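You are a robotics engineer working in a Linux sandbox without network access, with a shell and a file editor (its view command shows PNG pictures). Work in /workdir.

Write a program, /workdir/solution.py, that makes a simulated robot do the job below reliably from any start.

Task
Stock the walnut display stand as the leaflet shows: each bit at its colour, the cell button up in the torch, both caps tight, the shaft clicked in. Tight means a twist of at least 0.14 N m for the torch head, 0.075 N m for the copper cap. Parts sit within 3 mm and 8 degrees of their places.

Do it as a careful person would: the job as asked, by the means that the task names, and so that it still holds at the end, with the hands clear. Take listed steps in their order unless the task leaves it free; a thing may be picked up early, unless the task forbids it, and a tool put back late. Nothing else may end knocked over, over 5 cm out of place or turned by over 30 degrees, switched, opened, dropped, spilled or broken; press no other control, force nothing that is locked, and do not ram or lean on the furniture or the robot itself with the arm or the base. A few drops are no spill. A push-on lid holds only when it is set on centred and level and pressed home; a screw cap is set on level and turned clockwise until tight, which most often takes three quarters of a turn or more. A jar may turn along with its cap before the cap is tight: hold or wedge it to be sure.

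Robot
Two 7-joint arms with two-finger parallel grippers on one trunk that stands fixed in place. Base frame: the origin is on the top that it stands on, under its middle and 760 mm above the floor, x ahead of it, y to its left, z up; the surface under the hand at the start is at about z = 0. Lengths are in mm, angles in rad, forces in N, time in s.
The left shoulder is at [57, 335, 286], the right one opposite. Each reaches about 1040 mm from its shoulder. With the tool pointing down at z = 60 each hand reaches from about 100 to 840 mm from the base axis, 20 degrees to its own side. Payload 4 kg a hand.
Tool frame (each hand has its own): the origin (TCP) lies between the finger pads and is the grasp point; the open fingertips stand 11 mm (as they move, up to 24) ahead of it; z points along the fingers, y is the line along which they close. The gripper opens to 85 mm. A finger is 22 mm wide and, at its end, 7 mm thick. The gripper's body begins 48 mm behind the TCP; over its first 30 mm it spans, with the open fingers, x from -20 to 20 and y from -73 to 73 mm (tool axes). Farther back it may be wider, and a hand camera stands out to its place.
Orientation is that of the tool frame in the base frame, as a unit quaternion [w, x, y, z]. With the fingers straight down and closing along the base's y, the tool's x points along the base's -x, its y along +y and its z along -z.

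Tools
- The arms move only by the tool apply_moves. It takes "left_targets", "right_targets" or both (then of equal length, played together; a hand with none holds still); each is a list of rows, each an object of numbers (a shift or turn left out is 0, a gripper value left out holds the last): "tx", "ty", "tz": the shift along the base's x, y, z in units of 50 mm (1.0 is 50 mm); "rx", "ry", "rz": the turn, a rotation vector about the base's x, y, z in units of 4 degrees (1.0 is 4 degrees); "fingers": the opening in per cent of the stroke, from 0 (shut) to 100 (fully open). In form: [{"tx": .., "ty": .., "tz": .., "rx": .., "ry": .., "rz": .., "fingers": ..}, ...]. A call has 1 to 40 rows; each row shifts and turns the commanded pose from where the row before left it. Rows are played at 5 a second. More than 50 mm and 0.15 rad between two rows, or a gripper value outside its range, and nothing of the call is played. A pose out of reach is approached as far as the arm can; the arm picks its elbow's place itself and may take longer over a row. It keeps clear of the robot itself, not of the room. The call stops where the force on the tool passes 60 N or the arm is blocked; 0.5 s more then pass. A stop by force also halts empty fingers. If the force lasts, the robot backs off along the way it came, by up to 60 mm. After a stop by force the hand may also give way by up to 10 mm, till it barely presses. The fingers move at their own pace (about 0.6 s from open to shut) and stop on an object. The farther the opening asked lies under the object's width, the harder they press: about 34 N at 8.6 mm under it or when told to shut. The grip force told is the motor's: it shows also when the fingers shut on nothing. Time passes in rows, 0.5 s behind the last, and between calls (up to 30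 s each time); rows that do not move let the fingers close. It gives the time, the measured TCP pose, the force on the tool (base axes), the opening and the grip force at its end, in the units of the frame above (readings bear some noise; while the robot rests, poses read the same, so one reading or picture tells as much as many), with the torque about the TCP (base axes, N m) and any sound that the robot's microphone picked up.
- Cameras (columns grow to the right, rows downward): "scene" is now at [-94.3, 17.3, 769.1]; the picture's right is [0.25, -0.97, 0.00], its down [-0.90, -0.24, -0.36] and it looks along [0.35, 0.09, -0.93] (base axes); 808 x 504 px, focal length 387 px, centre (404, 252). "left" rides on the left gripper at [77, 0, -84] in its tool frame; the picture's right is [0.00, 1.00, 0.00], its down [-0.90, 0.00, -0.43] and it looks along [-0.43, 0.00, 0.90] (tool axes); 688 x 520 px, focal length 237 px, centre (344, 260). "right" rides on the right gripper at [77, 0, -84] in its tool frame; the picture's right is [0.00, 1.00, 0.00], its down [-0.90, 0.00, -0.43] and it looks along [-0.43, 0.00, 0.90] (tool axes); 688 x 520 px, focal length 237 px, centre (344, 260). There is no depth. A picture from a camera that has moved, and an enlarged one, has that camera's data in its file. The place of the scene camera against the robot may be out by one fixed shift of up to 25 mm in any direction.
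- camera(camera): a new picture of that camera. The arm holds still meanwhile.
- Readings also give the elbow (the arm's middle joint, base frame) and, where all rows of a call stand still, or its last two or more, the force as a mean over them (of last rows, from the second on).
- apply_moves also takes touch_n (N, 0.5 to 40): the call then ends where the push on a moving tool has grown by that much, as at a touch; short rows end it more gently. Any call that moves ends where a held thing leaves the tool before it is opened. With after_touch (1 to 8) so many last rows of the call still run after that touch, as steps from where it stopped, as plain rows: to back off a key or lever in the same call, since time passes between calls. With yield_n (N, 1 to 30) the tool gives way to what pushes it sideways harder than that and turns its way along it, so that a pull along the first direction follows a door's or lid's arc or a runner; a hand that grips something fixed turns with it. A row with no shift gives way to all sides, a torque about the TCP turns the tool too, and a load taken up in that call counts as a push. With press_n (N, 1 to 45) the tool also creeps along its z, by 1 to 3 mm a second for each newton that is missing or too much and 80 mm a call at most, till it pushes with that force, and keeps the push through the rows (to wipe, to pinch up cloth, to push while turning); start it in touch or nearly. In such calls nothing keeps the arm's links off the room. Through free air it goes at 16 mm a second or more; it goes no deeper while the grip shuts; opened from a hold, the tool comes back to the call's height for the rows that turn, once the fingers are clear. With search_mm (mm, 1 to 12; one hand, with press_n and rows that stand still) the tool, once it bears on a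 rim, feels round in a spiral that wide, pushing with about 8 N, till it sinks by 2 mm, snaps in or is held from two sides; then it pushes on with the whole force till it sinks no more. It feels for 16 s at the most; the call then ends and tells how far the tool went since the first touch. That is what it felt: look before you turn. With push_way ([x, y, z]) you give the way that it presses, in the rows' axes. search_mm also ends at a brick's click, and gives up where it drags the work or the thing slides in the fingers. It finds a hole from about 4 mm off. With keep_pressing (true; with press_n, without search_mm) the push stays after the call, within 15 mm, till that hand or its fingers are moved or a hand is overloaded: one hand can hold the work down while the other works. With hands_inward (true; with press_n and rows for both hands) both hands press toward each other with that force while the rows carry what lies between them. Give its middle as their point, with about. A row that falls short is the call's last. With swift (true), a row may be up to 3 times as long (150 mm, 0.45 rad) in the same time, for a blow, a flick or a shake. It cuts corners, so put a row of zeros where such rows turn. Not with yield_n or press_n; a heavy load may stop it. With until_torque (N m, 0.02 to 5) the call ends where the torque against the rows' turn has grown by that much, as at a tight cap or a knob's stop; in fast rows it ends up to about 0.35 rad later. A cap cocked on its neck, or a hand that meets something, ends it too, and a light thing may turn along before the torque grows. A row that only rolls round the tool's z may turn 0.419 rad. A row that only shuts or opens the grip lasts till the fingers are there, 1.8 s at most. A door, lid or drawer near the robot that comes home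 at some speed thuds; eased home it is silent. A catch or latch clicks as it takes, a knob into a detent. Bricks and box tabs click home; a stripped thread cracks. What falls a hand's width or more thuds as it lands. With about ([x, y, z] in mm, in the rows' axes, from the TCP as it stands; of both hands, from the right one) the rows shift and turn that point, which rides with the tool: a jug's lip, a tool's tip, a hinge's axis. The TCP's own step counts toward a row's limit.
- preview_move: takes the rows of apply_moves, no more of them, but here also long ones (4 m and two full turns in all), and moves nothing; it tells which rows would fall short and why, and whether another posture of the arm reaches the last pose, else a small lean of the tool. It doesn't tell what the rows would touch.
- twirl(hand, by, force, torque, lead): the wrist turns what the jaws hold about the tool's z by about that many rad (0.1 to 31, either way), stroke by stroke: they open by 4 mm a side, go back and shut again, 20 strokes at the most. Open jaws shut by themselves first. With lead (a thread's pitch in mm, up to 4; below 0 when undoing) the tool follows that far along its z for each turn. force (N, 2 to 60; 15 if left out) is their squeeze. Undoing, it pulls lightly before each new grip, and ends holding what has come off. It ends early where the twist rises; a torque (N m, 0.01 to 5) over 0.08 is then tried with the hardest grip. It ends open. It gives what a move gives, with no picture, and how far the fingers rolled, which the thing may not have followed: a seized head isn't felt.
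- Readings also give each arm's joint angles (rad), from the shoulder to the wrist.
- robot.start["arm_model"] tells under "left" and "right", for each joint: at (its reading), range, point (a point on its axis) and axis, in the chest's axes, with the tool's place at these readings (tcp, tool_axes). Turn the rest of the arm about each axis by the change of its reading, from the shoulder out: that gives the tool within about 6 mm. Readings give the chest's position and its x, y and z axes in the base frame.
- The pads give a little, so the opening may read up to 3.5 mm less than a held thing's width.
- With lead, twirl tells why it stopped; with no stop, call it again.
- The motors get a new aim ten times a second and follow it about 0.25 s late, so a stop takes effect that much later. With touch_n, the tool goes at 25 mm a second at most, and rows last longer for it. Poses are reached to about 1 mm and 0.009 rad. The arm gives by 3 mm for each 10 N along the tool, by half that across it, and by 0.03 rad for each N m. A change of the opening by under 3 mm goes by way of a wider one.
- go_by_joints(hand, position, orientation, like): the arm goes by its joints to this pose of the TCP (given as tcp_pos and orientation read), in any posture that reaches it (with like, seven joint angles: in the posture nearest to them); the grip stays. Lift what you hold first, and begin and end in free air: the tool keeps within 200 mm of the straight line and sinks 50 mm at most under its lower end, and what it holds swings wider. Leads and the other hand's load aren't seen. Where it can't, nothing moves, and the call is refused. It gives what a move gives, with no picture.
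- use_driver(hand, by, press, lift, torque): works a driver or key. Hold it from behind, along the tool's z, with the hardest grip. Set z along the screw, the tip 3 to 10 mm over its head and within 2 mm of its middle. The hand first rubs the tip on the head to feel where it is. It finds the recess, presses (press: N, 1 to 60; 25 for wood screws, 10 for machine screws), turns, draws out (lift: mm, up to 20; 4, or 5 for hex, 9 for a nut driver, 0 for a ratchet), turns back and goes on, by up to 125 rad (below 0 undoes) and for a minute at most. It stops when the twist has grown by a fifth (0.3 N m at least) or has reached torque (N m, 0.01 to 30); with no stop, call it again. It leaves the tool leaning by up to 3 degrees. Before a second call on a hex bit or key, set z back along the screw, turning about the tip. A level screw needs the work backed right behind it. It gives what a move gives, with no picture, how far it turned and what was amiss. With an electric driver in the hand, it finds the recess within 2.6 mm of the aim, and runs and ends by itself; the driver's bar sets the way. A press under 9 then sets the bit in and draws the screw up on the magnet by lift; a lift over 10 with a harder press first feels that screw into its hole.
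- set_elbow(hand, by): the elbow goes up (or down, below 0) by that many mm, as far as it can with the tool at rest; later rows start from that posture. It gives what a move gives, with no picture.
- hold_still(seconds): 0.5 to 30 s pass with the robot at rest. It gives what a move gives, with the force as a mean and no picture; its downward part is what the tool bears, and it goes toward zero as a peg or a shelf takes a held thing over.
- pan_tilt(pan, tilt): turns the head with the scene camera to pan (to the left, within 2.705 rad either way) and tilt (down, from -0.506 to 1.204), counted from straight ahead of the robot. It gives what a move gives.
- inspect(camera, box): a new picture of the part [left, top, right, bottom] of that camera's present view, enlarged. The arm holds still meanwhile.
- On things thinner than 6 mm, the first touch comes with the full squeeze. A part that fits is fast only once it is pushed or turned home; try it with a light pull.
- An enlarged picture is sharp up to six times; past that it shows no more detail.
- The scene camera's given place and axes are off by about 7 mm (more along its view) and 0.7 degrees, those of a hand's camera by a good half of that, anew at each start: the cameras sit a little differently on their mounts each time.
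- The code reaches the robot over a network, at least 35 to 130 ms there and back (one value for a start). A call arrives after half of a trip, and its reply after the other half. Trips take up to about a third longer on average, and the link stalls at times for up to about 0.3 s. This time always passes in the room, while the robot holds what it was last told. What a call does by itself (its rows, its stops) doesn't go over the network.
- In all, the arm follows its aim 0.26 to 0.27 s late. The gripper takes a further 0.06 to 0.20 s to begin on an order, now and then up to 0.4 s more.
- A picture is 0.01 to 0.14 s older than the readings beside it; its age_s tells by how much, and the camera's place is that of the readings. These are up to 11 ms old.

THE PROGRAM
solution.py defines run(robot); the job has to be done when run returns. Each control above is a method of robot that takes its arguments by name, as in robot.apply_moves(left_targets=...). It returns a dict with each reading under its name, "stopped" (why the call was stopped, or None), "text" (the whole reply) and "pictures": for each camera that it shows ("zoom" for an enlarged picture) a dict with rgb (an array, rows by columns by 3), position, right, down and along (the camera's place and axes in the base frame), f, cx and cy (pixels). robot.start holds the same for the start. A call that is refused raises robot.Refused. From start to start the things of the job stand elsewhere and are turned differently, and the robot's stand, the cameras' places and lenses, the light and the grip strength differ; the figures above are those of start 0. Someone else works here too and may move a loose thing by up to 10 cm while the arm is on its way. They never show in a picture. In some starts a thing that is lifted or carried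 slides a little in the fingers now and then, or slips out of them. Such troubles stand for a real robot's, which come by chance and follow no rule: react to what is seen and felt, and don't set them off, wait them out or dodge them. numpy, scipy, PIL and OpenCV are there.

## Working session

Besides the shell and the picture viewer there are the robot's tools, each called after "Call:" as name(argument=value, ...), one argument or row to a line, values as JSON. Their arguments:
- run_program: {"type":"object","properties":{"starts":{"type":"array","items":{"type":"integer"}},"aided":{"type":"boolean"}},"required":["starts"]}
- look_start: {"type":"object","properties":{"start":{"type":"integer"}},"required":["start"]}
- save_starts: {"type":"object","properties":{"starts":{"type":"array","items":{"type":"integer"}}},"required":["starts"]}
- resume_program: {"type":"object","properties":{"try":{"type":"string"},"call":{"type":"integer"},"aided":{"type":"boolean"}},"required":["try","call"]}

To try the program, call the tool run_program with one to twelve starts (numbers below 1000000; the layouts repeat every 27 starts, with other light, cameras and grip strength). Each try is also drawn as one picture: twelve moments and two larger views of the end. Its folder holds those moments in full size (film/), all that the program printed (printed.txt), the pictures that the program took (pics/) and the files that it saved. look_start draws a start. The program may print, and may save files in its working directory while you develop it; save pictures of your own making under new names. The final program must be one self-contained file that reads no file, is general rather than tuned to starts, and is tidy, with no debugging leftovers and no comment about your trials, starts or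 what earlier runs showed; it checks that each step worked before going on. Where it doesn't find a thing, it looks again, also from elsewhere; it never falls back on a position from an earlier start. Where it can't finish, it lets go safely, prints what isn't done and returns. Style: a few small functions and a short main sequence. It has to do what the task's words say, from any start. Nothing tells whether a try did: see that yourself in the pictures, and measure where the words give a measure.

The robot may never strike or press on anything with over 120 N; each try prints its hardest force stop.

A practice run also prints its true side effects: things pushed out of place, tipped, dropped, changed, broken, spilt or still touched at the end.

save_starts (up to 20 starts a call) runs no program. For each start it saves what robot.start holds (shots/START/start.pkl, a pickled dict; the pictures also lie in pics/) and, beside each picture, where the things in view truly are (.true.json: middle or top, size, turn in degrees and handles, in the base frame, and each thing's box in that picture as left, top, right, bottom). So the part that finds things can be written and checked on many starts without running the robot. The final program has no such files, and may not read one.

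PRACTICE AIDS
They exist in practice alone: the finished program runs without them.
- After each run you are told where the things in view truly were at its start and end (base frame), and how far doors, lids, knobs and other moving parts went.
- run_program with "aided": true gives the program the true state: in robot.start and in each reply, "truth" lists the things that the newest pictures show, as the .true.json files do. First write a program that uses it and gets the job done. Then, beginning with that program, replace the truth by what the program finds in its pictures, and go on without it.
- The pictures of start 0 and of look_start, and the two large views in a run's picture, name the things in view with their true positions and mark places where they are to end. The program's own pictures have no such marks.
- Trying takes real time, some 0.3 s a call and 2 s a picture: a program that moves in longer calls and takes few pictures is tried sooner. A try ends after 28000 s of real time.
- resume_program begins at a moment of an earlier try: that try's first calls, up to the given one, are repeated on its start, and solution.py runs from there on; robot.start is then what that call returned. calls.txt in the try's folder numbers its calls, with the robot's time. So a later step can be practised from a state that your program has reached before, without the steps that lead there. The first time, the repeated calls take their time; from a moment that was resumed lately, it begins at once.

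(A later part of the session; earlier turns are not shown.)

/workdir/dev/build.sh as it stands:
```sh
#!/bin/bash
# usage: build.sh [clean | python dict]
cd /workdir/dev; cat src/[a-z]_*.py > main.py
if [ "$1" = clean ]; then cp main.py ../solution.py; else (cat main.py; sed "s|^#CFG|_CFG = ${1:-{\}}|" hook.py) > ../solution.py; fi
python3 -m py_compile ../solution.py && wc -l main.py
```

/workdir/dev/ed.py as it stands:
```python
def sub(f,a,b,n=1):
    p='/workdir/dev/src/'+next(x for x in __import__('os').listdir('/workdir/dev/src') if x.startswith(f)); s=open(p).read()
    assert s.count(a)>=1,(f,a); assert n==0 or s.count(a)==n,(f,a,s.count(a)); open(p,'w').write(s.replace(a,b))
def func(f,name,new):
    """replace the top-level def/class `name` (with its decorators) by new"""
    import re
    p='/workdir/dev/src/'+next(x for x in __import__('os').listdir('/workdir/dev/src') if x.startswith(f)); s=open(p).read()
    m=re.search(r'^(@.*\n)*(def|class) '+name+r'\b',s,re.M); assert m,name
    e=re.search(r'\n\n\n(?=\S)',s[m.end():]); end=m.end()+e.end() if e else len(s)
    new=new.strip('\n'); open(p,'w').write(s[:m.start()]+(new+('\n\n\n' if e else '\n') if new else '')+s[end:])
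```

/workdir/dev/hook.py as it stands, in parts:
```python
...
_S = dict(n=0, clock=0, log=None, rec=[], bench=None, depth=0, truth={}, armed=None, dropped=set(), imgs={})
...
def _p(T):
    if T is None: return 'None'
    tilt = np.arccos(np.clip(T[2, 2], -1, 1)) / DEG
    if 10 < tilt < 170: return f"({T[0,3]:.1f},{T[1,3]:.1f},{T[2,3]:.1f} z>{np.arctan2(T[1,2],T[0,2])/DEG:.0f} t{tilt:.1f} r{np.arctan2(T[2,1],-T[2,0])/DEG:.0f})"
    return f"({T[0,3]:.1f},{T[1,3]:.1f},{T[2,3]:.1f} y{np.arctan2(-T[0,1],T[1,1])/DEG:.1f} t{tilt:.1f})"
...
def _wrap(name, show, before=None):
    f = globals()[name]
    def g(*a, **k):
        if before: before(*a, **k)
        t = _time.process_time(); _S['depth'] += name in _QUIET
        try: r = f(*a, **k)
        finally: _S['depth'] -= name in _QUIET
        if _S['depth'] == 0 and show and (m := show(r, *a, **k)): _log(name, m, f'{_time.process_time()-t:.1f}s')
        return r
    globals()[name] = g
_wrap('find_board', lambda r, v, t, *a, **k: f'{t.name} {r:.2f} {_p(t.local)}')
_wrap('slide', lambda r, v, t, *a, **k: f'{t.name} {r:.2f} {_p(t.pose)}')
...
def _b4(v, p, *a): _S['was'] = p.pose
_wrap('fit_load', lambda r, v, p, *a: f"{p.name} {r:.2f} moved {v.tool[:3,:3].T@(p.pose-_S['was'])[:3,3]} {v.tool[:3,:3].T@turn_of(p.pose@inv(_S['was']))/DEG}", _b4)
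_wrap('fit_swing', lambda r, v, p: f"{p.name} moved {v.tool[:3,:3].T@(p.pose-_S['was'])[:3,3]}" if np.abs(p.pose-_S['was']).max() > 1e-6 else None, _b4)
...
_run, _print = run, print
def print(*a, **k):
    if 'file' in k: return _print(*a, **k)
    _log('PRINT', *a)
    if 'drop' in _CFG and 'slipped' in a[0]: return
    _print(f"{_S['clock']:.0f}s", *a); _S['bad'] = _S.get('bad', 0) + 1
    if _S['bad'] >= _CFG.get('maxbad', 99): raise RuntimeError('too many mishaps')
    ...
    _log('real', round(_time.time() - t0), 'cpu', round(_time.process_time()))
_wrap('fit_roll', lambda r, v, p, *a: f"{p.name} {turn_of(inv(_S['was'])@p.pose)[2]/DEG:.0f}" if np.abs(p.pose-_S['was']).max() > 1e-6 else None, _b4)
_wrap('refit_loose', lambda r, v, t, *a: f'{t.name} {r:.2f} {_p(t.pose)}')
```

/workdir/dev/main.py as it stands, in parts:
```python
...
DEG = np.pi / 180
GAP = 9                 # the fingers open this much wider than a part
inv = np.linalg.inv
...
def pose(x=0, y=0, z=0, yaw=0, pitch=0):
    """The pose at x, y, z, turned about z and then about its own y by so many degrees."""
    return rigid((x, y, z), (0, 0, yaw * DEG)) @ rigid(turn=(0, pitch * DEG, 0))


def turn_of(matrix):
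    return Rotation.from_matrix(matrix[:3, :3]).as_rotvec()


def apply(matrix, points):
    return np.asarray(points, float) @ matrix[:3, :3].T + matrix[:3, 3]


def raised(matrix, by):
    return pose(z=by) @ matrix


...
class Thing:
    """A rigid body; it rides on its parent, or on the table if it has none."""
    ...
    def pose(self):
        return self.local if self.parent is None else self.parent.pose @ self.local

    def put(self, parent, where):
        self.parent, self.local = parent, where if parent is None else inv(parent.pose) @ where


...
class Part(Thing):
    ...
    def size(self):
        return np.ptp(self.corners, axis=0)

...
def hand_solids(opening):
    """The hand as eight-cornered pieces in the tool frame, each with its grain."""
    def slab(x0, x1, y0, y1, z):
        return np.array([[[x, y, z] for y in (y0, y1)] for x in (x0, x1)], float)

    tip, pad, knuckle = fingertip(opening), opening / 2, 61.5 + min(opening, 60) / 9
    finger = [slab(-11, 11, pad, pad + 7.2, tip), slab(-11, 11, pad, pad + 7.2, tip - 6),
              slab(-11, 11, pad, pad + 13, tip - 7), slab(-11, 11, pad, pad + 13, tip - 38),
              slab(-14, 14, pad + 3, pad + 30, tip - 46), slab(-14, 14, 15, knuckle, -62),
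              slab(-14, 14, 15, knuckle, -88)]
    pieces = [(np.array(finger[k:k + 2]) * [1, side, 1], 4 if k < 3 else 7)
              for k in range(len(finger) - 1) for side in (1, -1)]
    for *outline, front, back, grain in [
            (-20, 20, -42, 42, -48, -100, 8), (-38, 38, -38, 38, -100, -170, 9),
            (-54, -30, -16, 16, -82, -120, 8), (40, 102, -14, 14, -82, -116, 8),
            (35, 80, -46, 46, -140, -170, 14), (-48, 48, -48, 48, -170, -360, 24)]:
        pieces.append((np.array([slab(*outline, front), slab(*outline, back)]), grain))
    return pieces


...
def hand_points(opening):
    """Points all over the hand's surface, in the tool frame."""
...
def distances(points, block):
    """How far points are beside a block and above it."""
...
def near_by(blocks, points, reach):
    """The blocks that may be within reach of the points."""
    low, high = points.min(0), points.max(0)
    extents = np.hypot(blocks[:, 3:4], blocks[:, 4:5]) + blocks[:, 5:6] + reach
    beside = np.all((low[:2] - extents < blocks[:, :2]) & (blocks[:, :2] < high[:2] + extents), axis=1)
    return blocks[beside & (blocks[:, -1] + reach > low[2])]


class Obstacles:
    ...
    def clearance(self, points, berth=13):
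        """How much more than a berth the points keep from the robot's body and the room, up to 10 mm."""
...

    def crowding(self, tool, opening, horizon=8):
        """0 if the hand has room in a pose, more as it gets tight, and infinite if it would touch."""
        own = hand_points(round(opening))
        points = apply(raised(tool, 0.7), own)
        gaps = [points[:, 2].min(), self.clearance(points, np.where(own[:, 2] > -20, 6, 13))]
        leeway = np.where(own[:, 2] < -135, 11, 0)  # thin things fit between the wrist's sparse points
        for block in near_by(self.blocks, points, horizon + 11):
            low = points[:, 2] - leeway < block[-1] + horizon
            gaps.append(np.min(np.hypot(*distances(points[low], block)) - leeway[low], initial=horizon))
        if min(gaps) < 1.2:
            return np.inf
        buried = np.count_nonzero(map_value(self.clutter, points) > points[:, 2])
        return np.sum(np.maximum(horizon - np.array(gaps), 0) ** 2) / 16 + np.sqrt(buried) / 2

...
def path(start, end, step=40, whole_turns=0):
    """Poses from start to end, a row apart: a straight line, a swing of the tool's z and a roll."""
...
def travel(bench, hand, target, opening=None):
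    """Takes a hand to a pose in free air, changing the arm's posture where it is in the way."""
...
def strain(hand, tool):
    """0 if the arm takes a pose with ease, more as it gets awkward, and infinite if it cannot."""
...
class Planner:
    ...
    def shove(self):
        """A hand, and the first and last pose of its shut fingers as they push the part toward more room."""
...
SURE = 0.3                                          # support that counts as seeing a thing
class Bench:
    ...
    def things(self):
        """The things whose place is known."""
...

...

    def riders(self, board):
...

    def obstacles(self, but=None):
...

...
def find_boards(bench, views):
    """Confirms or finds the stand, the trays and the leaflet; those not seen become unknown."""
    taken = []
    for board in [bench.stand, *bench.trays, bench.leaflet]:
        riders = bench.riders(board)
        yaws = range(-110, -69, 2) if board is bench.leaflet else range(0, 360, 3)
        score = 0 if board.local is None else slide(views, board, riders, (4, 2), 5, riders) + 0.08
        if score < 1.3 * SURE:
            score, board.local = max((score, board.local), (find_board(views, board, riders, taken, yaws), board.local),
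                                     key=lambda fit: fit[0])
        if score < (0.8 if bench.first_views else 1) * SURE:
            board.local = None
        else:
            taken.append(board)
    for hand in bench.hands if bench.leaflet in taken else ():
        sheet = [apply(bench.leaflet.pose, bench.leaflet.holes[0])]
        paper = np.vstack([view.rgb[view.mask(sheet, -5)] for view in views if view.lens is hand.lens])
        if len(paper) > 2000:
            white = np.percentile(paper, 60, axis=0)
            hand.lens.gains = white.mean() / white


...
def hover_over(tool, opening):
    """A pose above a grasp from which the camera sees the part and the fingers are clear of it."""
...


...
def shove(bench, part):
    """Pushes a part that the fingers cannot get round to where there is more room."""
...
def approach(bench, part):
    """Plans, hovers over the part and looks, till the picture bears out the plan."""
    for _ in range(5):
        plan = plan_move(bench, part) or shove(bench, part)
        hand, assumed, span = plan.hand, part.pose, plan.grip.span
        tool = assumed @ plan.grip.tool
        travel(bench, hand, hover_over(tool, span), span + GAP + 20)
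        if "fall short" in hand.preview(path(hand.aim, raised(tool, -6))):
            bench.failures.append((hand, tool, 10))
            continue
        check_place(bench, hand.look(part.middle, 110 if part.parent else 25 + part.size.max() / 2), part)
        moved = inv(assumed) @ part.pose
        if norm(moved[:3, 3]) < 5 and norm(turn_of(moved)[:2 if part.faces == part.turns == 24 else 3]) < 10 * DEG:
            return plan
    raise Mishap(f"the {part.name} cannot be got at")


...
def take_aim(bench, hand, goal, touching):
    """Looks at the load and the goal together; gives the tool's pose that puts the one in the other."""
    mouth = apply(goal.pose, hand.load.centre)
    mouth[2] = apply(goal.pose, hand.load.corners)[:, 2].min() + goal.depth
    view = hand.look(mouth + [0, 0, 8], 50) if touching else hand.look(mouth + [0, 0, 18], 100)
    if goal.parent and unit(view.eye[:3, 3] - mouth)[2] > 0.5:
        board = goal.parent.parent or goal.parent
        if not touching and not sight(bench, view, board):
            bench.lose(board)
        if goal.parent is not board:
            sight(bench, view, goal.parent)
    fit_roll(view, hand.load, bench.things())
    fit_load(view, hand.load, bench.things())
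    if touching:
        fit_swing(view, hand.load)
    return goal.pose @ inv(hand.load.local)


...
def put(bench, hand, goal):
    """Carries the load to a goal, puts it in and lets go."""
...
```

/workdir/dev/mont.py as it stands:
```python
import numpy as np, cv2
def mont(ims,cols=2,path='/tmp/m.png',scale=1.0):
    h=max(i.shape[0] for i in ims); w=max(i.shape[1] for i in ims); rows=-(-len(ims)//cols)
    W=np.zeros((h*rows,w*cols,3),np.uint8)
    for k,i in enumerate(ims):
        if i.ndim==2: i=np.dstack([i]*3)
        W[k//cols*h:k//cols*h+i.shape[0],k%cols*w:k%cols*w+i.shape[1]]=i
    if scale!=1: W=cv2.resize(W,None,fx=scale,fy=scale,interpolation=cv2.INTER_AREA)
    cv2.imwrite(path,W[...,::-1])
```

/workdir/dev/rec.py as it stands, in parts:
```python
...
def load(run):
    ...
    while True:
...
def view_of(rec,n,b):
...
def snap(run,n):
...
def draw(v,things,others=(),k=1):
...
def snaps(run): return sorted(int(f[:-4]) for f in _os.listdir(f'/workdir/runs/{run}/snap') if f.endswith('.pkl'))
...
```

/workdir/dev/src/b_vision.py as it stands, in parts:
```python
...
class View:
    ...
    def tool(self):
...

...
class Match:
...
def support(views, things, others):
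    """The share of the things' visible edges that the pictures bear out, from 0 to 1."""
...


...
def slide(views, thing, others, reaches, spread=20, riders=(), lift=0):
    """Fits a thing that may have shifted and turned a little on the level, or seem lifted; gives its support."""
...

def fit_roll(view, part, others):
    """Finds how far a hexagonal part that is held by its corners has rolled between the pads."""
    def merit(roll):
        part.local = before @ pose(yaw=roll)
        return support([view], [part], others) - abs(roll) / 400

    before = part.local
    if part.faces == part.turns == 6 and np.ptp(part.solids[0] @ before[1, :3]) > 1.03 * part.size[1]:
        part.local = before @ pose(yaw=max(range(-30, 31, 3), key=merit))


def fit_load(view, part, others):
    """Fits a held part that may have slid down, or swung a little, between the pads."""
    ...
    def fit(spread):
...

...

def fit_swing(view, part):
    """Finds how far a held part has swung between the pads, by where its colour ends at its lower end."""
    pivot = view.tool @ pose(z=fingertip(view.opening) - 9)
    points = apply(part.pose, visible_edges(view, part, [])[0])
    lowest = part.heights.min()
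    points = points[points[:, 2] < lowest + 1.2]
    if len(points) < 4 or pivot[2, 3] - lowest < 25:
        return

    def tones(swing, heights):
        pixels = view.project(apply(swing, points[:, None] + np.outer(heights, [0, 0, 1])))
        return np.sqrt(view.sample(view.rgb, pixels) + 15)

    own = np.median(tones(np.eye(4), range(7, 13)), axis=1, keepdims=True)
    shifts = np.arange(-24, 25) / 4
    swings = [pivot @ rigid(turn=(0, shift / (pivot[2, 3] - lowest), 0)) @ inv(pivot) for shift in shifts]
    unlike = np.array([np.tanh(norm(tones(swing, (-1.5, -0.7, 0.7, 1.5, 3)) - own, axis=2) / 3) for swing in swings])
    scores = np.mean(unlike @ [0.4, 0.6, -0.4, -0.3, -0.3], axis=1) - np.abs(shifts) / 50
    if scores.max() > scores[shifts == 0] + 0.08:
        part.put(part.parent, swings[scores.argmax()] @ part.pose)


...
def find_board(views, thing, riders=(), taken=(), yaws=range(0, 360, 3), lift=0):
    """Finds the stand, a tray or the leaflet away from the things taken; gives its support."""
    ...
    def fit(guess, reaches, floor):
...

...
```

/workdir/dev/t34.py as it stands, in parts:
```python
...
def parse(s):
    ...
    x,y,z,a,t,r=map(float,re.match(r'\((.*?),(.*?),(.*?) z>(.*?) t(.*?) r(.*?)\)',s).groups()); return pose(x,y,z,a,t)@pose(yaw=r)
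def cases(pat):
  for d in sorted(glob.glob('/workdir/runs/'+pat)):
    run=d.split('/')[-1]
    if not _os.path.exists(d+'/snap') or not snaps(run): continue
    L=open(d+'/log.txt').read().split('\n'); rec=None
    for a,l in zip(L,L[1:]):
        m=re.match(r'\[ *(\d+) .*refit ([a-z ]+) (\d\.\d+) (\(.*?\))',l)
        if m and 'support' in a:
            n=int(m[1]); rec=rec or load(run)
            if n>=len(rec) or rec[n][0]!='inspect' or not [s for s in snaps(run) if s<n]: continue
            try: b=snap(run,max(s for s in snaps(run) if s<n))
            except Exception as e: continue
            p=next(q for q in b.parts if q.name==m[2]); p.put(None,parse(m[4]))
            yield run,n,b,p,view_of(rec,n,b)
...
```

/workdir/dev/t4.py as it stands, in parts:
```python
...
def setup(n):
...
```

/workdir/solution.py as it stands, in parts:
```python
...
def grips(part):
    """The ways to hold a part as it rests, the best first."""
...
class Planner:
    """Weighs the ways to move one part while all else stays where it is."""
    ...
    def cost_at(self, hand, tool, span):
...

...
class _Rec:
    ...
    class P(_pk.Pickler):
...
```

```bash
cd /workdir/dev; cat > t44.py <<'E'
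exec(open('t34.py').read().split("def cases")[0])
import glob
ims=[]
for d in sorted(glob.glob('/workdir/runs/02[1-4]_*')):
    run=d.split('/')[-1]
    if not _os.path.exists(d+'/snap'): continue
    L=open(d+'/log.txt').read().split('\n'); rec=None; P=None; g=None
    for l in L:
        m=re.match(r'\[ *(\d+) .*refit (torch barrel|driver handle|copper capsule) (\d\.\d+) (\(.*?\))',l)
        if m:
            if not P or P[0]!=int(m[1]) or float(m[3])>P[1]*1.07: P=(int(m[1]),float(m[3]),m[2],m[4])
            g=None; k=0
        m=re.match(r'\[ *(\d+) .*apply 1  \[.* o (\d+\.\d)',l)
        if m and P and g is None and 't90' in P[3]: g=int(m[1])
        m=re.match(r'\[ *(\d+) .*fit_load (torch barrel|driver handle|copper capsule) (\d\.\d+)',l)
        if m and g and P and P[2]==m[2]:
            k+=1
            if k not in (1,2,13,25): continue
            n=int(m[1]); rec=rec or load(run); b=snap(run,max(s for s in snaps(run) if s<n)); p=next(q for q in b.parts if q.name==m[2]); p.put(None,parse(P[3]))
            h=next(h for h in b.hands if h.side==rec[n][1]['camera']); h.reply=rec[g][2]; loc=inv(h.measured)@p.pose; loc[1,3]-=apply(loc,p.centre)[1]
            v=view_of(rec,n,b); p.parent,p.local=h,loc; s0=support([v],[p],b.things()); fit_roll(v,p,b.things()); r=turn_of(inv(loc)@p.local)[2]/DEG
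            print(run,n,p.name,'open',h.opening,'roll',round(r),round(s0,2),round(fit_load(v,p,b.things()),2),'was',m[3])
E
timeout 500 python3 t44.py | head -40
```

```text
023_start70 202 copper capsule open 19.7 roll 0 0.52 0.57 was 0.54
023_start75 145 copper capsule open 19.6 roll 0 0.52 0.68 was 0.74
023_start75 172 copper capsule open 20.1 roll 3 0.39 0.52 was 0.54
023_start75 189 copper capsule open 19.7 roll 3 0.42 0.57 was 0.54
023_start79 185 copper capsule open 19.9 roll 6 0.39 0.51 was 0.54
023_start79 188 copper capsule open 19.9 roll 6 0.31 0.44 was 0.60
023_start79 222 copper capsule open 19.9 roll 6 0.33 0.47 was 0.60
023_start79 268 copper capsule open 19.8 roll 0 0.6 0.61 was 0.61
024_start102 136 copper capsule open 19.7 roll 0 0.42 0.58 was 0.65
024_start102 152 copper capsule open 19.6 roll 0 0.51 0.54 was 0.54
024_start102 167 copper capsule open 19.3 roll -9 0.27 0.46 was 0.27
024_start102 170 copper capsule open 19.3 roll -9 0.27 0.57 was 0.32
024_start102 203 copper capsule open 19.3 roll -12 0.28 0.52 was 0.34
024_start102 241 copper capsule open 17.1 roll 18 0.27 0.35 was 0.24
024_start102 362 copper capsule open 19.8 roll 0 0.43 0.44 was 0.52
024_start84 89 driver handle open 23.9 roll -3 0.39 0.57 was 0.70
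024_start84 108 driver handle open 24.4 roll -3 0.3 0.41 was 0.49
024_start87 107 copper capsule open 19.3 roll 0 0.48 0.5 was 0.49
```

```bash
cd /workdir/dev; cat > /tmp/e3.py <<'E'
exec(open('/workdir/dev/ed.py').read())
func('b','fit_roll','')
sub('b','''def fit_swing(''','''def fit_roll(view, part, others):
    """The same, also for a hexagonal part that is held by its corners and so may have rolled."""
    before, fits = part.local, []
    by_corners = part.faces == part.turns == 6 and np.ptp(part.solids[0] @ before[1, :3]) > 1.03 * part.size[1]
    for roll in range(-30, 30, 5) if by_corners else (0,):
        part.local = before @ pose(yaw=roll)
        fits.append((fit_load(view, part, others) - 0.07 * bool(roll), part.local))
    part.local = max(fits, key=lambda fit: fit[0])[1]


def fit_swing(''')
sub('e','''    fit_load(view, hand.load, bench.things())
''','')
E
python3 /tmp/e3.py
python3 - <<'E'
s=open('/workdir/dev/hook.py').read()
a=s.index("_wrap('fit_load'"); z=s.index('\n',a)
s=s[:a]+'''_wrap('fit_load', None)'''+s[z:]
a=s.index("_wrap('fit_roll'"); z=s.index('\n',a)
s=s[:a]+'''_wrap('fit_roll', lambda r, v, p, o: f"fit_load {p.name} {support.__wrapped__([v],[p],o):.2f} moved {v.tool[:3,:3].T@(p.pose-_S['was'])[:3,3]} {v.tool[:3,:3].T@turn_of(p.pose@inv(_S['was']))/DEG}", _b4)'''+s[z:]
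s=s.replace("    globals()[name] = g\n_wrap('find","    g.__wrapped__ = f; globals()[name] = g\n_wrap('find")
open('/workdir/dev/hook.py','w').write(s)
E
./build.sh "{'maxbad':10}"; sed -i 's/round(fit_load(v,p,b.things()),2)/round(support([v],[p],b.things()),2)/' t44.py; timeout 500 python3 t44.py | head -40
```

```text
2071 main.py
023_start70 202 copper capsule open 19.7 roll 0 0.52 0.57 was 0.54
023_start75 145 copper capsule open 19.6 roll 0 0.52 0.68 was 0.74
023_start75 172 copper capsule open 20.1 roll 0 0.39 0.52 was 0.54
023_start75 189 copper capsule open 19.7 roll 0 0.42 0.58 was 0.54
023_start79 185 copper capsule open 19.9 roll 0 0.39 0.56 was 0.54
023_start79 188 copper capsule open 19.9 roll 0 0.31 0.51 was 0.60
023_start79 222 copper capsule open 19.9 roll 0 0.33 0.5 was 0.60
023_start79 268 copper capsule open 19.8 roll 0 0.6 0.61 was 0.61
024_start102 136 copper capsule open 19.7 roll 0 0.42 0.58 was 0.65
024_start102 152 copper capsule open 19.6 roll 0 0.51 0.54 was 0.54
024_start102 167 copper capsule open 19.3 roll -10 0.27 0.45 was 0.27
024_start102 170 copper capsule open 19.3 roll -10 0.27 0.56 was 0.32
024_start102 203 copper capsule open 19.3 roll -10 0.28 0.55 was 0.34
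024_start102 241 copper capsule open 17.1 roll 25 0.27 0.45 was 0.24
024_start102 362 copper capsule open 19.8 roll 0 0.43 0.44 was 0.52
024_start84 89 driver handle open 23.9 roll 0 0.39 0.65 was 0.70
024_start84 108 driver handle open 24.4 roll 0 0.3 0.42 was 0.49
024_start87 107 copper capsule open 19.3 roll 0 0.48 0.5 was 0.49
```

```bash
cd /workdir/dev; cat > t45.py <<'E'
exec(open('rec.py').read())
import glob,copy
ims=[]
for d in sorted(glob.glob('/workdir/runs/02[34]_*')):
    run=d.split('/')[-1]
    if not _os.path.exists(d+'/snap'): continue
    b=snap(run,snaps(run)[1]); V=b.first_views; out=[]
    if not V: continue
    for t in b.trays:
        true=Thing('x',local=t.local.copy()); riders=b.riders(t)
        s=slide(V,t,riders,(4,2),5,riders); yaw=np.arctan2(t.local[1,0],t.local[0,0])/DEG
        if run=='024_start69' and t is b.trays[1]:
            for v in V: v.raw=np.clip(v.rgb,0,255).astype(np.uint8); ims.append(draw(v,[t,*riders],riders))
        f=find_board(V,t,riders,[b.stand,true]+[b.trays[0]]*(t is b.trays[1])); t.local=true.local
        out.append(f'{s:.2f} y{yaw:.0f} false {f:.2f} |')
    print(run,*out,flush=True)
cv2.imwrite('/tmp/o.png',np.hstack([cv2.resize(i,None,fx=.8,fy=.8) for i in ims[1::2]])[...,::-1])
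E
timeout 550 python3 t45.py | head -40
```

```text
023_start66 0.49 y-90 false 0.14 | 0.42 y-87 false 0.00 |
023_start70 0.35 y-90 false 0.12 | 0.38 y-90 false 0.00 |
023_start73 0.49 y-89 false 0.14 | 0.41 y-90 false 0.00 |
023_start75 0.49 y-90 false 0.13 | 0.37 y-91 false 0.00 |
023_start77 0.32 y-90 false 0.12 | 0.38 y-90 false 0.00 |
023_start78 0.46 y-90 false 0.14 | 0.41 y-90 false 0.00 |
023_start79 0.49 y-90 false 0.11 | 0.38 y-90 false 0.00 |
024_start101 0.40 y-90 false 0.14 | 0.38 y-90 false 0.00 |
024_start102 0.41 y-90 false 0.12 | 0.37 y-91 false 0.00 |
024_start105 0.49 y-90 false 0.12 | 0.37 y-90 false 0.00 |
024_start67 0.53 y-90 false 0.15 | 0.43 y-87 false 0.00 |
024_start68 0.51 y-90 false 0.13 | 0.35 y-91 false 0.00 |Traceback (most recent call last):
  File "/workdir/dev/t45.py", line 10, in <module>
    true=Thing('x',local=t.local.copy()); riders=b.riders(t)
                         ^^^^^^^^^^^^
AttributeError: 'NoneType' object has no attribute 'copy'
```

View /tmp/o.png

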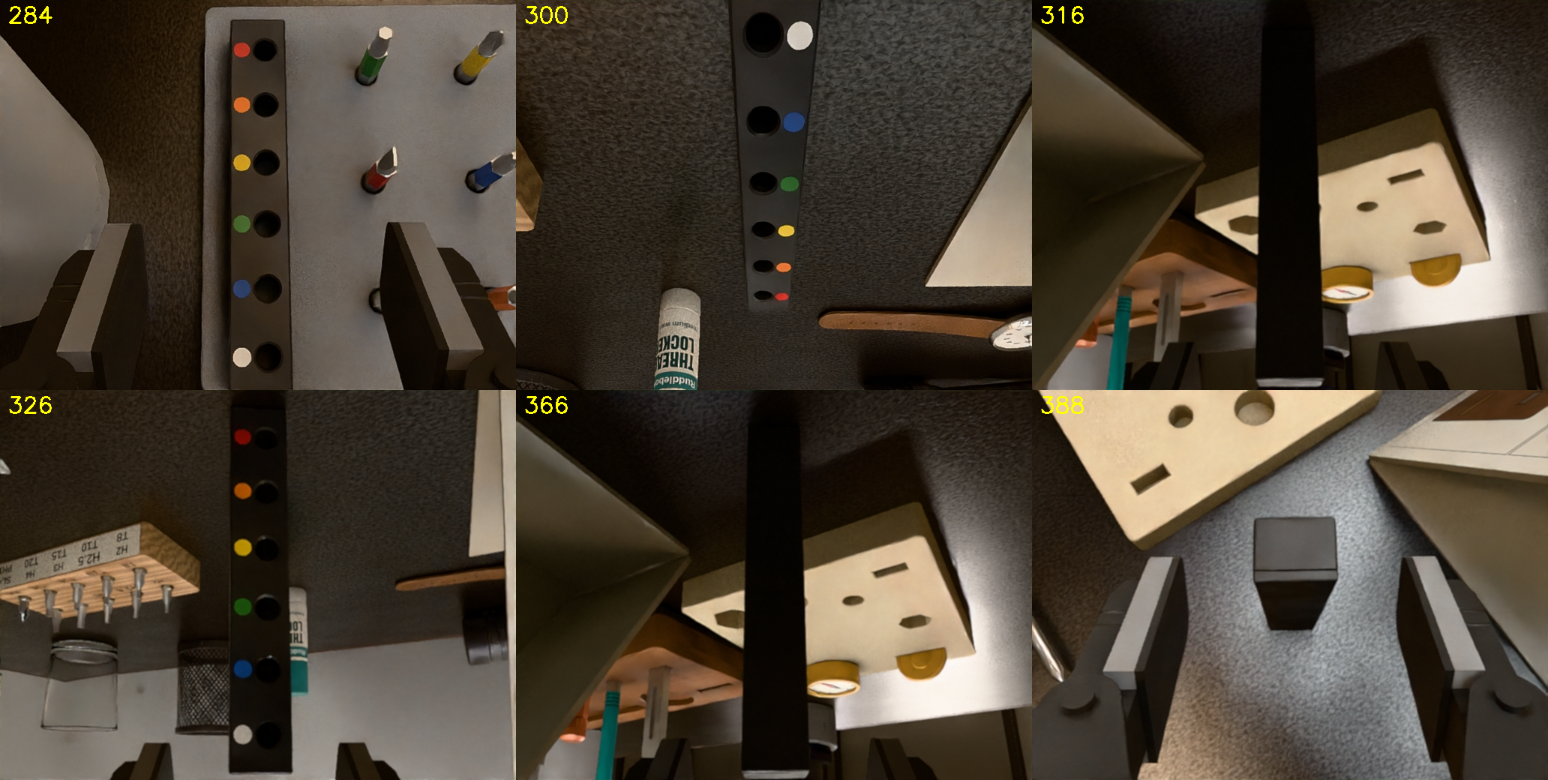

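```bash
cd /workdir/dev; python3 - <<'E'
exec(open('/workdir/dev/ed.py').read())
sub('e',"if score < (0.8 if bench.first_views else 1) * SURE:","if score < 0.75 * SURE:")
E
./build.sh "{'maxbad':10}"; cat t4.py | head -40; (timeout 570 python3 t4.py $(seq 0 13) > /tmp/t4a.txt 2>&1 &  timeout 570 python3 t4.py $(seq 14 26) > /tmp/t4b.txt 2>&1; wait); cat /tmp/t4a.txt /tmp/t4b.txt | cut -c1-200 | head -60
```

```text
2071 main.py
# offline planning check on all true layouts
import sys,pickle,time
exec(open('/workdir/solution.py').read())
TR=pickle.load(open('truth.pkl','rb'))
NM={'torch barrel':'torch barrel','driver handle':'driver handle','copper capsule':'copper capsule','cell':'purple cell'}
class R: pass
def setup(n):
    r=R(); r.start=pickle.load(open(f'/workdir/shots/{n}/start.pkl','rb')); b=Bench(r); T=TR[n]; b.clutter=np.zeros(GROUND.shape[:2])
    f=lambda k: pose(*T[k]['centre'][:2],yaw=T[k]['yaw'])
    b.stand.local=f('walnut display stand'); b.trays[0].local=f('brass compass')@pose(34,56); b.trays[1].local=f('bit rail')@pose(0,63)
    b.leaflet.local=pose(*(np.round((b.trays[0].local[:2,3]+[107,255]-[30,0])/50)*50+[30,0]),yaw=-90)
    for p in b.parts[:4]:
        t=T[NM[p.name]]
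        if t['tilt']>30: p.put(None,pose(*t['centre'][:2],p.size[1]/2,t['yaw']+90,90)@pose(yaw=90,z=-p.size[2]/2))
        elif t['foot_top_z'][0]==5: p.parent,p.local=p.tray,pose(*p.nest)
        else: p.put(None,f(NM[p.name]))
    return b
make_room=lambda b,h: None
Hand.can_reach=lambda s,t: True
def chain(b,p):
    o=''
    for k in range(5):
        try: pl=plan_move(b,p)
        except Mishap: pl=None
        if pl is None: o+="NONE"; break
        L=[np.arccos(-(e@pl.grip.tool)[2,2])/DEG for e in (p.pose,pl.goal.pose)]
        o+=f"{pl.hand.side[0]}{L[0]:.0f}"+(f"/{L[1]:.0f}" if abs(L[0]-L[1])>1 else '')+(f'[{pl.cost:.0f}]' if pl.cost>12 else '')+('d' if pl.goal.cost==8 else '')
        for h in b.hands: h.parked=h is not pl.hand
        pl.hand.reply={**pl.hand.reply,pl.hand.side+'_joint angles':posture(pl.hand.sign,pl.goal.pose@pl.grip.tool)}
        p.parent,p.local=pl.goal.parent,pl.goal.local
        if p.parent is p.holder: return o
        o+='>'+('nest' if p.parent else f'{p.middle[:2].round().astype(int)}u{p.upset(p.pose[2])}')+'>'
    p.parent,p.local=p.holder,pose(*p.seat); return o
if __name__=='__main__':
  for n in map(int,sys.argv[1:]):
    b=setup(n); t=time.time()
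    _print(n,' '.join(chain(b,p) for p in b.parts),round(time.time()-t))
0 r0 l15 r28 r0 r15 r15 l15 r15 r15 r0 l28 l28 l28 l28 l15 l15 l0 l0 33
1 r15 l15 r28 r15 r28 r15 l15 r15 r15 r0 l28 l28 l28 l28 l15 l15 l0 l0 26
2 r0 l15 r0 r28 r15 r15 l15 r15 r15 r0 l28 l28 l28 l28 l15 l15 l0 l0 23
3 r0 r25/65[23] r28 r0 r28 r15 l0 r15 r15 r0 r0 l28 l28 l15 l15 l15 l0 l15 156
4 r0 l28 r15 r15 r28 r15 l0 r15 r15 r0 r0 l28 l28 l28 l15 l15 l0 l15 34
5 l0 l0 r0 r15 r28 r15 l15 r15 r0 r0 r0 r28 r0 r15 r0 r0 l0 l15 28
6 r0 l28 r35/55[26]>[ 320 -470]u0>r15 l15 l0 l15 l15 r0 r15 r0 l15 l28 l28 l28 l28 l15 l0 l0 97
7 r0 l0 r28 r15 r28 r15 l15 r15 r15 r0 l28 l28 l28 l28 l15 l15 l0 l0 21
8 r0 l0 l0 r0 r15 r15 l15 r15 r15 r0 l28 l28 l28 l28 l15 l15 l0 l0 23
9 r0 l0 l0 r0 r28 r15 l15 r15 r0 r0 l28 l28 l28 l28 l15 l15 l0 l0 21
10 r0 l15 r15 r15 r15 r15 l15 r15 r15 r0 l28 l28 l28 l28 l15 l15 l0 l0 21
11 r0 l15 l0 r15 l0 l0 l15 r15 r15 r0 r15 l28 l28 l28 l28 l15 l0 r42/27[25] 21
12 r15 l15 r15 r15 r28 r15 l15 l0 l0 r15[12] r15 l42[13] l28 l28 l28 l15 l0 l15 22
13 r0 l15 r0 r15 r28 r15 l15 r15 r15 r0 r0 l28 l28 l28 l15 l15 l0 l0 20
14 r0 l15 r28 r15 r28 r15 l15 r15 r15 r0 r0 l28 l28 l28 l15 l15 l0 l0 38
15 r15 l15 l15 r15 r28 r15 l15 r15 r15 r0 l28 l28 l28 l28 l15 l15 l0 l0 28
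16 r15 l28 r42[18] r15 r28 r15 l15 l0 r15 r0 l28 l28 l28 l28 l15 l15 l0 l15 26
17 l15 l28 r0 r15 r15 r15 l15 l0 r15 l42[22]>[320 460]u0>l15 l28 l28 l28 l28 l28 l15 l0 l0 36
18 r0 l15 r15 r15 r28 r15 l15 r15 r15 r0 l28 l28 l28 l28 l15 l15 l0 l0 26
19 l0 l0 r0 r15 l0 l0 l15 r28 l15 l15 l28 l28 l15 l28 l15 l0 l15 r56/4[34] 30
20 r0 l28 l15 l15 l15 l28 l28 l15 l0 l42[25]>[ 320 -235]u0>r0 l56[13] l42[13] l28 l28 l28 l28 r15 r15 41
21 r15 l15 NONE r28 r28 r15 l15 l0 l0 r15[14] l28 l28 l28 l28 l28 l15 l0 l15 94
22 r15 r28 r28 r15 r28 r28 r15 r28 l28[15] l15 l15 r28 r28 l15 l0 l0 l0 l15 28
23 r15 l15 r15 r15 r28 r15 l15 r15 r0 r0 l28 l28 l15 l15 l15 l15 l0 l0 23
24 l0 l15 l15 r0 r15 r15 l15 l15 r15 l42[25]>[320 455]u0>l0 l28 l42 r0 l28 r0 r0 l15 r15 29
25 r0 l15 l15 l15 l15 l15 l15 l0 r0 r15[12] l15 l42 l28 l28 l28 l15 r15 r15 21
26 r0 l15 r15 r15 r28 r15 l15 r15 r15 r0 l28 l28 l28 l28 l28 l15 l0 l0 20
```

```bash
cd /workdir/dev; python3 - <<'E'
exec(open('/workdir/dev/ed.py').read())
sub('a','''        leeway = np.where(own[:, 2] < -135, 11, 0)  # thin things fit between the wrist's sparse points
        for block in near_by(self.blocks, points, horizon + 11):
            low = points[:, 2] - leeway < block[-1] + horizon
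            gaps.append(np.min(np.hypot(*distances(points[low], block)) - leeway[low], initial=horizon))
''','''        core = apply(tool, np.outer(range(-180, -330, -14), [0, 0, 1]))    # thin things fit between the wrist's points
        for block in near_by(self.blocks, points, horizon):
            gaps.append(min(np.hypot(*distances(points[points[:, 2] < block[-1] + horizon], block)).min(),
                            np.hypot(*distances(core, block)).min() - 44))
''')
sub('a',"(35, 80, -46, 46, -140, -170, 14)","(35, 80, -46, 46, -140, -170, 9)")
E
./build.sh "{'maxbad':10}"; (timeout 570 python3 t4.py 21 3 17 19 22 > /tmp/t4a.txt 2>&1 &  timeout 570 python3 t4.py 6 20 24 16 11 12 > /tmp/t4b.txt 2>&1; wait); cat /tmp/t4a.txt /tmp/t4b.txt | cut -c1-200 | head -60; cat t18.py
```

```text
2071 main.py
21 r15 l15 NONE r28 r28 r15 l15 l0 l0 r15[14] l28 l28 l28 l28 l28 l15 l0 l15 80
3 r0 r25/65[20] r28 r0 r28 r15 l0 r15 r15 r0 r0 l28 l28 l15 l15 l15 l0 l15 20
17 l15 l28 r0 r15 r15 r15 l15 l0 r15 l42[22]>[320 460]u0>l15 l28 l28 l28 l28 l28 l15 l0 l0 31
19 l0 l15 r0 r15 l0 l0 l15 r28 l15 l15 l28 l28 l28 l28 l15 l0 l15 r56/4[34] 23
22 r15 r28 r28 r15 r28 r28 r15 r28 l28[15] l15 l15 r28 r28 l15 l0 l0 l0 l15 28
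6 r0 l28 r35/55[24]>[ 320 -470]u0>r15 l15 l0 l15 l15 r0 r15 r0 l15 l28 l28 l28 l28 l15 l0 l0 99
20 r0 l28 l15 l15 l15 l28 l28 l15 l0 l42[25]>[ 320 -235]u0>r0 l56[13] l42[13] l28 l28 l28 l28 r15 r15 35
24 l0 l15 l15 r0 r15 r15 l15 l15 r15 l42[25]>[320 455]u0>l0 l28 l42 r0 l28 r0 r0 l15 r15 30
16 r15 l28 r42[18] r15 r28 r15 l15 l0 r15 r0 l28 l28 l28 l28 l15 l15 l0 l15 22
11 r0 l15 l0 r15 l0 l0 l15 r15 r15 r0 r15 l28 l28 l28 l28 l15 l0 r42/27[25] 21
12 r15 l15 r15 r15 r28 r15 l15 l0 l0 r15[12] r15 l42[12] l28 l28 l28 l15 l0 l15 22
# planner chain from a snapshot:  t18.py run:snap:part
exec(open('rec.py').read())
def chain(b,p):
    b.failures=[]; b.clutter=np.maximum(b.clutter,132*((GROUND[...,0]>570)|(abs(GROUND[...,1])>560)))
    for step in range(4):
        t=time.time(); pl=Planner(b,p); goals=pl.seats(); plan=pl.best(goals)
        if plan is None or plan.cost>22: plan=pl.best(goals+pl.detours())
        if plan is None: print(p.name,'NONE'); return False
        print(f'{p.name} {plan.hand.side} cost {plan.cost:.1f} pick{_p(p.pose@plan.grip.tool)} put{_p(plan.goal.pose@plan.grip.tool)} span {plan.grip.span:.1f} to {plan.goal.parent and plan.goal.parent.name} {time.time()-t:.0f}s')
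        p.parent,p.local=plan.goal.parent,plan.goal.local
        if p.parent is p.holder: return True
if __name__=='__main__':
  for a in sys.argv[1:]:
    r,n,k=a.split(':'); b=snap(r.replace('s','_start'),int(n)); chain(b,b.parts[int(k)])
```

```bash
cd /workdir/dev; cat > t46.py <<'E'
exec(open('t4.py').read().split("if __name__")[0])
b=setup(21); p=b.parts[2]
for q in b.parts[:2]: q.parent,q.local=q.holder,pose(*q.seat)
_print(_p(p.pose),p.middle)
pl=Planner(b,p); out=[]
for g in grips(p):
    for h in b.hands:
        T=p.pose@g.tool; c=pl.cost_at(h,T,g.span)
        if c<np.inf: out.append((round(c+g.cost,1),h.side,_p(T)))
_print(len(out),sorted(out)[:6])
E
timeout 200 python3 t46.py | head -5 | cut -c1-600; cp ../solution.py /tmp/new.py; (cat bak/src024/[a-z]_*.py; cat hook.py | grep -v "fit_roll', lambda") > /tmp/old.py; sed "s|/workdir/solution.py|/tmp/old.py|" t4.py > /tmp/t4o.py; sed "s|'t4.py'|'/tmp/t4o.py'|" t46.py > /tmp/t46o.py; timeout 200 python3 /tmp/t46o.py 2>&1 | head -5 | cut -c1-600; timeout 170 python3 t18.py 024s102:91:2 | head
```

```text
(128.1,-265.6,8.5 z>-170 t90.0 r90) [ 103.  -270.     8.5]
0 []
(128.1,-265.6,8.5 z>-170 t90.0 r90) [ 103.  -270.     8.5]
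2 [(np.float64(13.5), 'right', '(123.7,-266.3,27.0 z>-170 t138.0 r180)'), (np.float64(14.8), 'left', '(123.7,-266.3,27.0 z>-170 t138.0 r180)')]
copper capsule right cost 62.4 pick(124.1,-267.1,27.0 z>-170 t138.0 r-180) put(336.8,-475.5,27.0 z>30 t138.0 r180) span 19.6 to None 64s
copper capsule right cost 28.6 pick(374.8,-453.6,26.6 z>-150 t135.0 r0) put(224.1,32.3,73.1 z>141 t135.0 r180) span 19.6 to stand 77s
```

```bash
cd /workdir/dev; cat > t46.py <<'E'
exec(open('t4.py').read().split("if __name__")[0])
b=setup(21); p=b.parts[2]
for q in b.parts[:2]: q.parent,q.local=q.holder,pose(*q.seat)
pl=Planner(b,p); O=pl.obstacles; out=[]
names=[t.name for t in b.things() if t is not p for s in t.solids]
for g in grips(p):
    T=p.pose@g.tool; own=hand_points(round(g.span+GAP)); pts=apply(raised(T,.7),own); core=apply(T,np.outer(range(-180,-330,-14),[0,0,1]))
    G={'table':pts[:,2].min(),'body':O.clearance(pts,np.where(own[:,2]>-20,6,13))}
    for n,bl in zip(names,O.blocks):
        G[n]=min(G.get(n,99),np.hypot(*distances(pts,bl)).min()); G['core '+n]=min(G.get('core '+n,99),np.hypot(*distances(core,bl)).min()-44)
    w=sorted(G.items(),key=lambda x:x[1])[:3]
    st=[round(strain(h,T),1) for h in b.hands]
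    if min(st)<np.inf: out.append((-w[0][1],f"{_p(T)} span {g.span:.0f} up {g.up[2]:.0f} strain {st[0]} {st[1]} "+' '.join(f'{k} {v:.1f}' for k,v in w)))
for o in sorted(out)[:16]: _print(o[1])
E
timeout 200 python3 t46.py | head -20 | cut -c1-200
```

```text
(123.7,-266.3,27.0 z>-170 t138.0 r180) span 20 up 0 strain 2.6 3.9 core pen 1.2 table 2.8 pen 2.8
(123.7,-266.4,26.8 z>-170 t138.0 r180) span 20 up 0 strain 2.6 3.9 core pen 1.1 table 2.6 pen 2.8
(119.4,-267.1,28.0 z>-170 t152.0 r-0) span 20 up 0 strain inf 4.0 pen 0.4 table 2.7 body 3.7
(119.4,-267.1,28.2 z>-170 t152.0 r-0) span 20 up 0 strain inf 4.0 pen 0.4 table 2.8 body 3.8
(123.7,-266.3,27.0 z>-170 t138.0 r-0) span 20 up 0 strain 2.6 3.9 pen 0.0 pry bar 0.0 core pen 1.2
(123.7,-266.4,26.8 z>-170 t138.0 r-0) span 20 up 0 strain 2.6 3.9 pen 0.0 pry bar 0.0 core pen 1.1
(125.7,-266.0,28.0 z>-170 t152.0 r-0) span 20 up 0 strain inf 3.9 pen 0.0 table 2.7 beige tray 4.1
(125.7,-266.0,28.2 z>-170 t152.0 r-0) span 20 up 0 strain inf 3.9 pen 0.0 table 2.8 beige tray 4.1
(117.4,-267.5,27.0 z>-170 t138.0 r-0) span 20 up 0 strain 3.0 4.0 body -0.6 pen 0.0 pry bar 0.0
(117.4,-267.5,27.0 z>-170 t138.0 r180) span 20 up 0 strain 3.0 4.0 body -0.6 pen 2.5 table 2.8
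(117.4,-267.5,26.8 z>-170 t138.0 r-0) span 20 up 0 strain 3.0 4.0 body -0.6 pen 0.0 pry bar 0.0
(117.4,-267.5,26.8 z>-170 t138.0 r180) span 20 up 0 strain 3.0 4.0 body -0.6 pen 2.5 table 2.6
(130.0,-265.2,27.0 z>-170 t138.0 r-0) span 20 up 0 strain 2.3 3.9 core pen -1.7 pen 0.0 pry bar 0.0
(130.0,-265.2,27.0 z>-170 t138.0 r180) span 20 up 0 strain 2.3 3.9 core pen -1.7 pen 0.8 beige tray 1.3
(113.1,-268.2,28.2 z>-170 t152.0 r-0) span 20 up 0 strain inf 4.0 body -1.8 table 2.8 pen 6.7
(130.0,-265.2,26.8 z>-170 t138.0 r-0) span 20 up 0 strain 2.3 3.9 core pen -1.8 pen 0.0 pry bar 0.0
```

```bash
cd /workdir/dev; W=420 ./lg 024_start102 92 134 | grep -v 'slide \|take_aim\|support\|refit' | sed -E 's/(left|right) hand out of reach,approached as far as the arm can//; s/F \[[^]]*\]//' | cut -c1-330 | head -50
```

```text
[ 92 253.7] l 21 [290.2,520.6,329.2]  o 30.6 j7 1.2 
[ 94 253.7] plan_move copper capsule right cost 60.9 pick(124.1,-267.1,27.0 z>-170 t138.0 r-180) put(336.8,-475.5,27.0 z>30 t138.0 r180) span 19.6 to None drop 0
[ 95 259.1] r 22 [124.6,-266.1,126.1]  o 48.6 j7 2.8 
[ 96 259.1] preview right hand would fall short: row 3 (row 3: the arm would meet the robot's body; short by 32.0 mm and 0.0 rad; another posture of the arm reaches the last pose)
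[ 97 259.1] preview right hand would fall short: row 2 (row 2: the arm would meet the robot's body; short by 114.0 mm and 0.0 rad; another posture of the arm reaches the last pose)
[ 98 259.1] preview right hand would fall short: row 1,2,3,4,5,6,7,8,9 (row 1: the arm would meet the robot's body; short by 11.0 mm and 0.332 rad; another posture of the arm reaches the last pose)
[ 98 259.1] plan_move copper capsule right cost 68.9 pick(124.1,-267.1,27.0 z>-170 t138.0 r-180) put(336.8,-475.5,27.0 z>30 t138.0 r180) span 19.6 to None drop 0
[ 99 291.0] r 5 [123.1,-267.0,155.7]  o 48.6 j7 2.8 : row 4 (row 4: the arm would meet the robot's body; short by 5.0 mm and 0.0 rad)
[100 291.8] r 3 [123.7,-266.7,158.7]  o 48.6 j7 2.8 : row 1 (row 1: the arm would meet the robot's body; short by 34.0 mm and 0.0 rad)
[101 293.9] r go_by 0 [124.4,-267.1,264.8]  o 48.6 j7 3.0 
[102 294.9] r 4 [123.8,-267.1,211.8]  o 48.6 j7 3.0 : row 2 (row 2: the arm would meet the robot's body; short by 18.0 mm and 0.0 rad)
[102 294.9] PRINT copper capsule: the right hand cannot get there
[103 294.9] preview right hand would fall short: row 1,2 (row 1: the arm would meet the robot's body; short by 63.0 mm and 0.0 rad; another posture of the arm reaches the last pose)
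[104 294.9] plan_move copper capsule right cost 79.0 pick(124.1,-267.1,27.0 z>-170 t138.0 r-180) put(336.8,-475.5,27.0 z>30 t138.0 r180) span 19.6 to None drop 0
[105 326.0] r 3 [123.8,-267.1,212.0]  o 48.6 j7 3.0 : row 1 (row 1: the arm would meet the robot's body; short by 37.0 mm and 0.0 rad)
[106 327.2] r 3 [124.0,-267.9,302.6]  o 48.6 j7 3.0 
[106 327.2] REFUSED go_by_joints it found no way there; nothing moved
[107 328.6] r 5 [124.1,-268.0,212.9]  o 48.6 j7 3.0 : row 3 (row 3: the arm would meet the robot's body; short by 37.0 mm and 0.0 rad)
[107 328.6] PRINT copper capsule: the right hand cannot get there
[108 363.2] r 20 [290.6,-518.9,330.7]  o 48.6 j7 1.2 
[110 363.2] plan_move copper capsule left cost 87.1 pick(124.1,-267.1,27.0 z>-170 t138.0 r-180) put(383.2,340.5,27.0 z>-150 t138.0 r180) span 19.6 to None drop 0
[111 369.4] l 24 [126.3,-267.9,123.4]  o 48.8 j7 1.5 
[112 369.4] preview left hand would fall short: row 2,3 (row 2: the arm would meet the robot's body; short by 7.0 mm and 0.0 rad; another posture of the arm reaches the last pose)
[113 405.8] l 24 [292.3,518.8,329.0]  o 49.0 j7 1.2 
[114 405.8] preview right hand would fall short: row 5,6 (row 5: the arm would meet the robot's body; short by 33.0 mm and 0.262 rad; another posture of the arm reaches the last pose)
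[115 405.8] plan_move copper capsule right cost 90.9 pick(124.1,-267.1,27.0 z>-170 t138.0 r-180) put(336.8,-475.5,27.0 z>30 t138.0 r180) span 19.6 to None drop 0
[116 410.7] r 22 [141.1,-293.6,197.6]  o 48.6 j7 2.8 : row 19 (row 19: the arm would meet the robot's body; short by 17.0 mm and 0.14 rad)
[117 411.9] r 3 [141.5,-293.7,288.7]  o 48.6 j7 2.8 
[117 411.9] REFUSED go_by_joints it found no way there; nothing moved
[118 416.4] r 18 [289.5,-521.2,399.9]  o 48.6 j7 1.2 
[119 417.8] r go_by 0 [290.1,-520.3,399.7]  o 48.6 j7 1.2 
[120 422.4] r 22 [140.4,-292.3,206.2]  o 48.6 j7 2.8 : row 19 (row 19: the arm would meet the robot's body; short by 18.0 mm and 0.14 rad)
[120 422.4] PRINT copper capsule: the right hand cannot get there
[121 456.6] r 18 [290.3,-520.2,330.1]  o 48.6 j7 1.2 
[122 456.6] preview left hand would fall short: row 7 (row 7: the arm would meet the robot's body; short by 108.0 mm and 0.0 rad; another posture of the arm reaches the last pose)
[123 456.6] plan_move copper capsule left cost 97.1 pick(124.1,-267.1,27.0 z>-170 t138.0 r-180) put(383.2,340.5,27.0 z>-150 t138.0 r180) span 19.6 to None drop 0
[124 463.2] l 24 [124.5,-265.9,154.7]  o 49.0 j7 1.4 : row 24 (row 24: the arm would meet the robot's body; short by 26.0 mm and 0.0 rad)
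[125 464.4] l 3 [124.1,-266.1,223.4]  o 49.2 j7 1.4 : row 2 (row 2: the arm would meet the other arm; short by 5.0 mm and 0.0 rad)
[125 464.4] REFUSED go_by_joints it found no way there; nothing moved
[126 470.5] l 22 [289.3,518.3,398.7]  o 48.8 j7 1.2 
[127 474.1] l go_by 0 [289.8,520.3,399.8]  o 49.4 j7 1.2 
[128 479.8] l 24 [124.8,-265.7,125.8]  o 49.4 j7 1.7 
[131 484.8] l 15 {'touch_n': 6} [125.5,-266.1,50.9]  o 29.0 j7 1.7 
[132 486.4] l 5 {'touch_n': 4} [124.8,-265.3,27.6]  o 29.0 j7 1.7 
[133 487.6] l 1 [124.4,-266.2,27.7]  o 19.7 j7 1.7 
[134 488.9] l 3 [125.1,-265.9,47.8]  o 19.7 j7 1.7 
```

```bash
cd /workdir/dev; python3 - <<'E'
exec(open('/workdir/dev/ed.py').read())
sub('a','''        core = apply(tool, np.outer(range(-180, -330, -14), [0, 0, 1]))    # thin things fit between the wrist's points
''','''        core = apply(tool, np.outer(range(-180, -330, -14), [0, 0, 1]))  # a pen would fit between the wrist's points
''')
sub('a',".min() - 44))",".min() - 38))")
sub('a',"(35, 80, -46, 46, -140, -170, 9), (-48, 48, -48, 48, -170, -360, 24)]:","(35, 80, -46, 46, -140, -170, 9), (-42, 42, -42, 42, -170, -250, 22),\n            (-48, 48, -48, 48, -250, -360, 24)]:")
sub('e','''        travel(bench, hand, hover_over(tool, span), span + GAP + 20)
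''','''        spare = bench.obstacles().clearance(apply(hover_over(tool, span), hand_points(round(span + GAP))))
        travel(bench, hand, hover_over(tool, span), span + GAP + 2 * max(spare, 0))
''')
E
./build.sh "{'maxbad':10}"; cat > t47.py <<'E'
exec(open('rec.py').read())
b=snap('024_start102',91); p=b.parts[2]; t=time.time()
O=b.obstacles(but=p); T=p.pose@min((g for g in grips(p) if O.crowding(p.pose@g.tool,g.span+GAP)<99 and strain(b.hands[1],p.pose@g.tool)<99),key=lambda g:g.cost).tool
print(_p(T),O.crowding(T,29),O.clearance(apply(hover_over(T,20),hand_points(29))))
h,s,e=Planner(b,p).shove(); print(h.side,_p(s),_p(e),time.time()-t)
room=O.room(); im=cv2.resize(np.dstack([np.clip(room*4,0,255)]*3).astype(np.uint8),None,fx=5,fy=5,interpolation=0)
f=lambda q:(int(q[1]+700),int(q[0]+100))
cv2.line(im,f(apply(s,[0,0,24])),f(apply(e,[0,0,24])),(0,0,255),2); cv2.fillConvexPoly(im,cv2.convexHull(np.array([f(c) for c in apply(p.pose,p.corners)])),(0,160,255))
cv2.imwrite('/tmp/o.png',im[::-1,::-1])
E
timeout 200 python3 t47.py | head
```

```text
2073 main.py
(124.1,-267.1,27.0 z>-170 t138.0 r-180) 6.429863800243126 -2.4709609971780537
left (80.8,-238.1,28.7 z>-130 t155.0 r0) (125.2,-275.4,28.7 z>-130 t155.0 r0) 1.0390381813049316
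```

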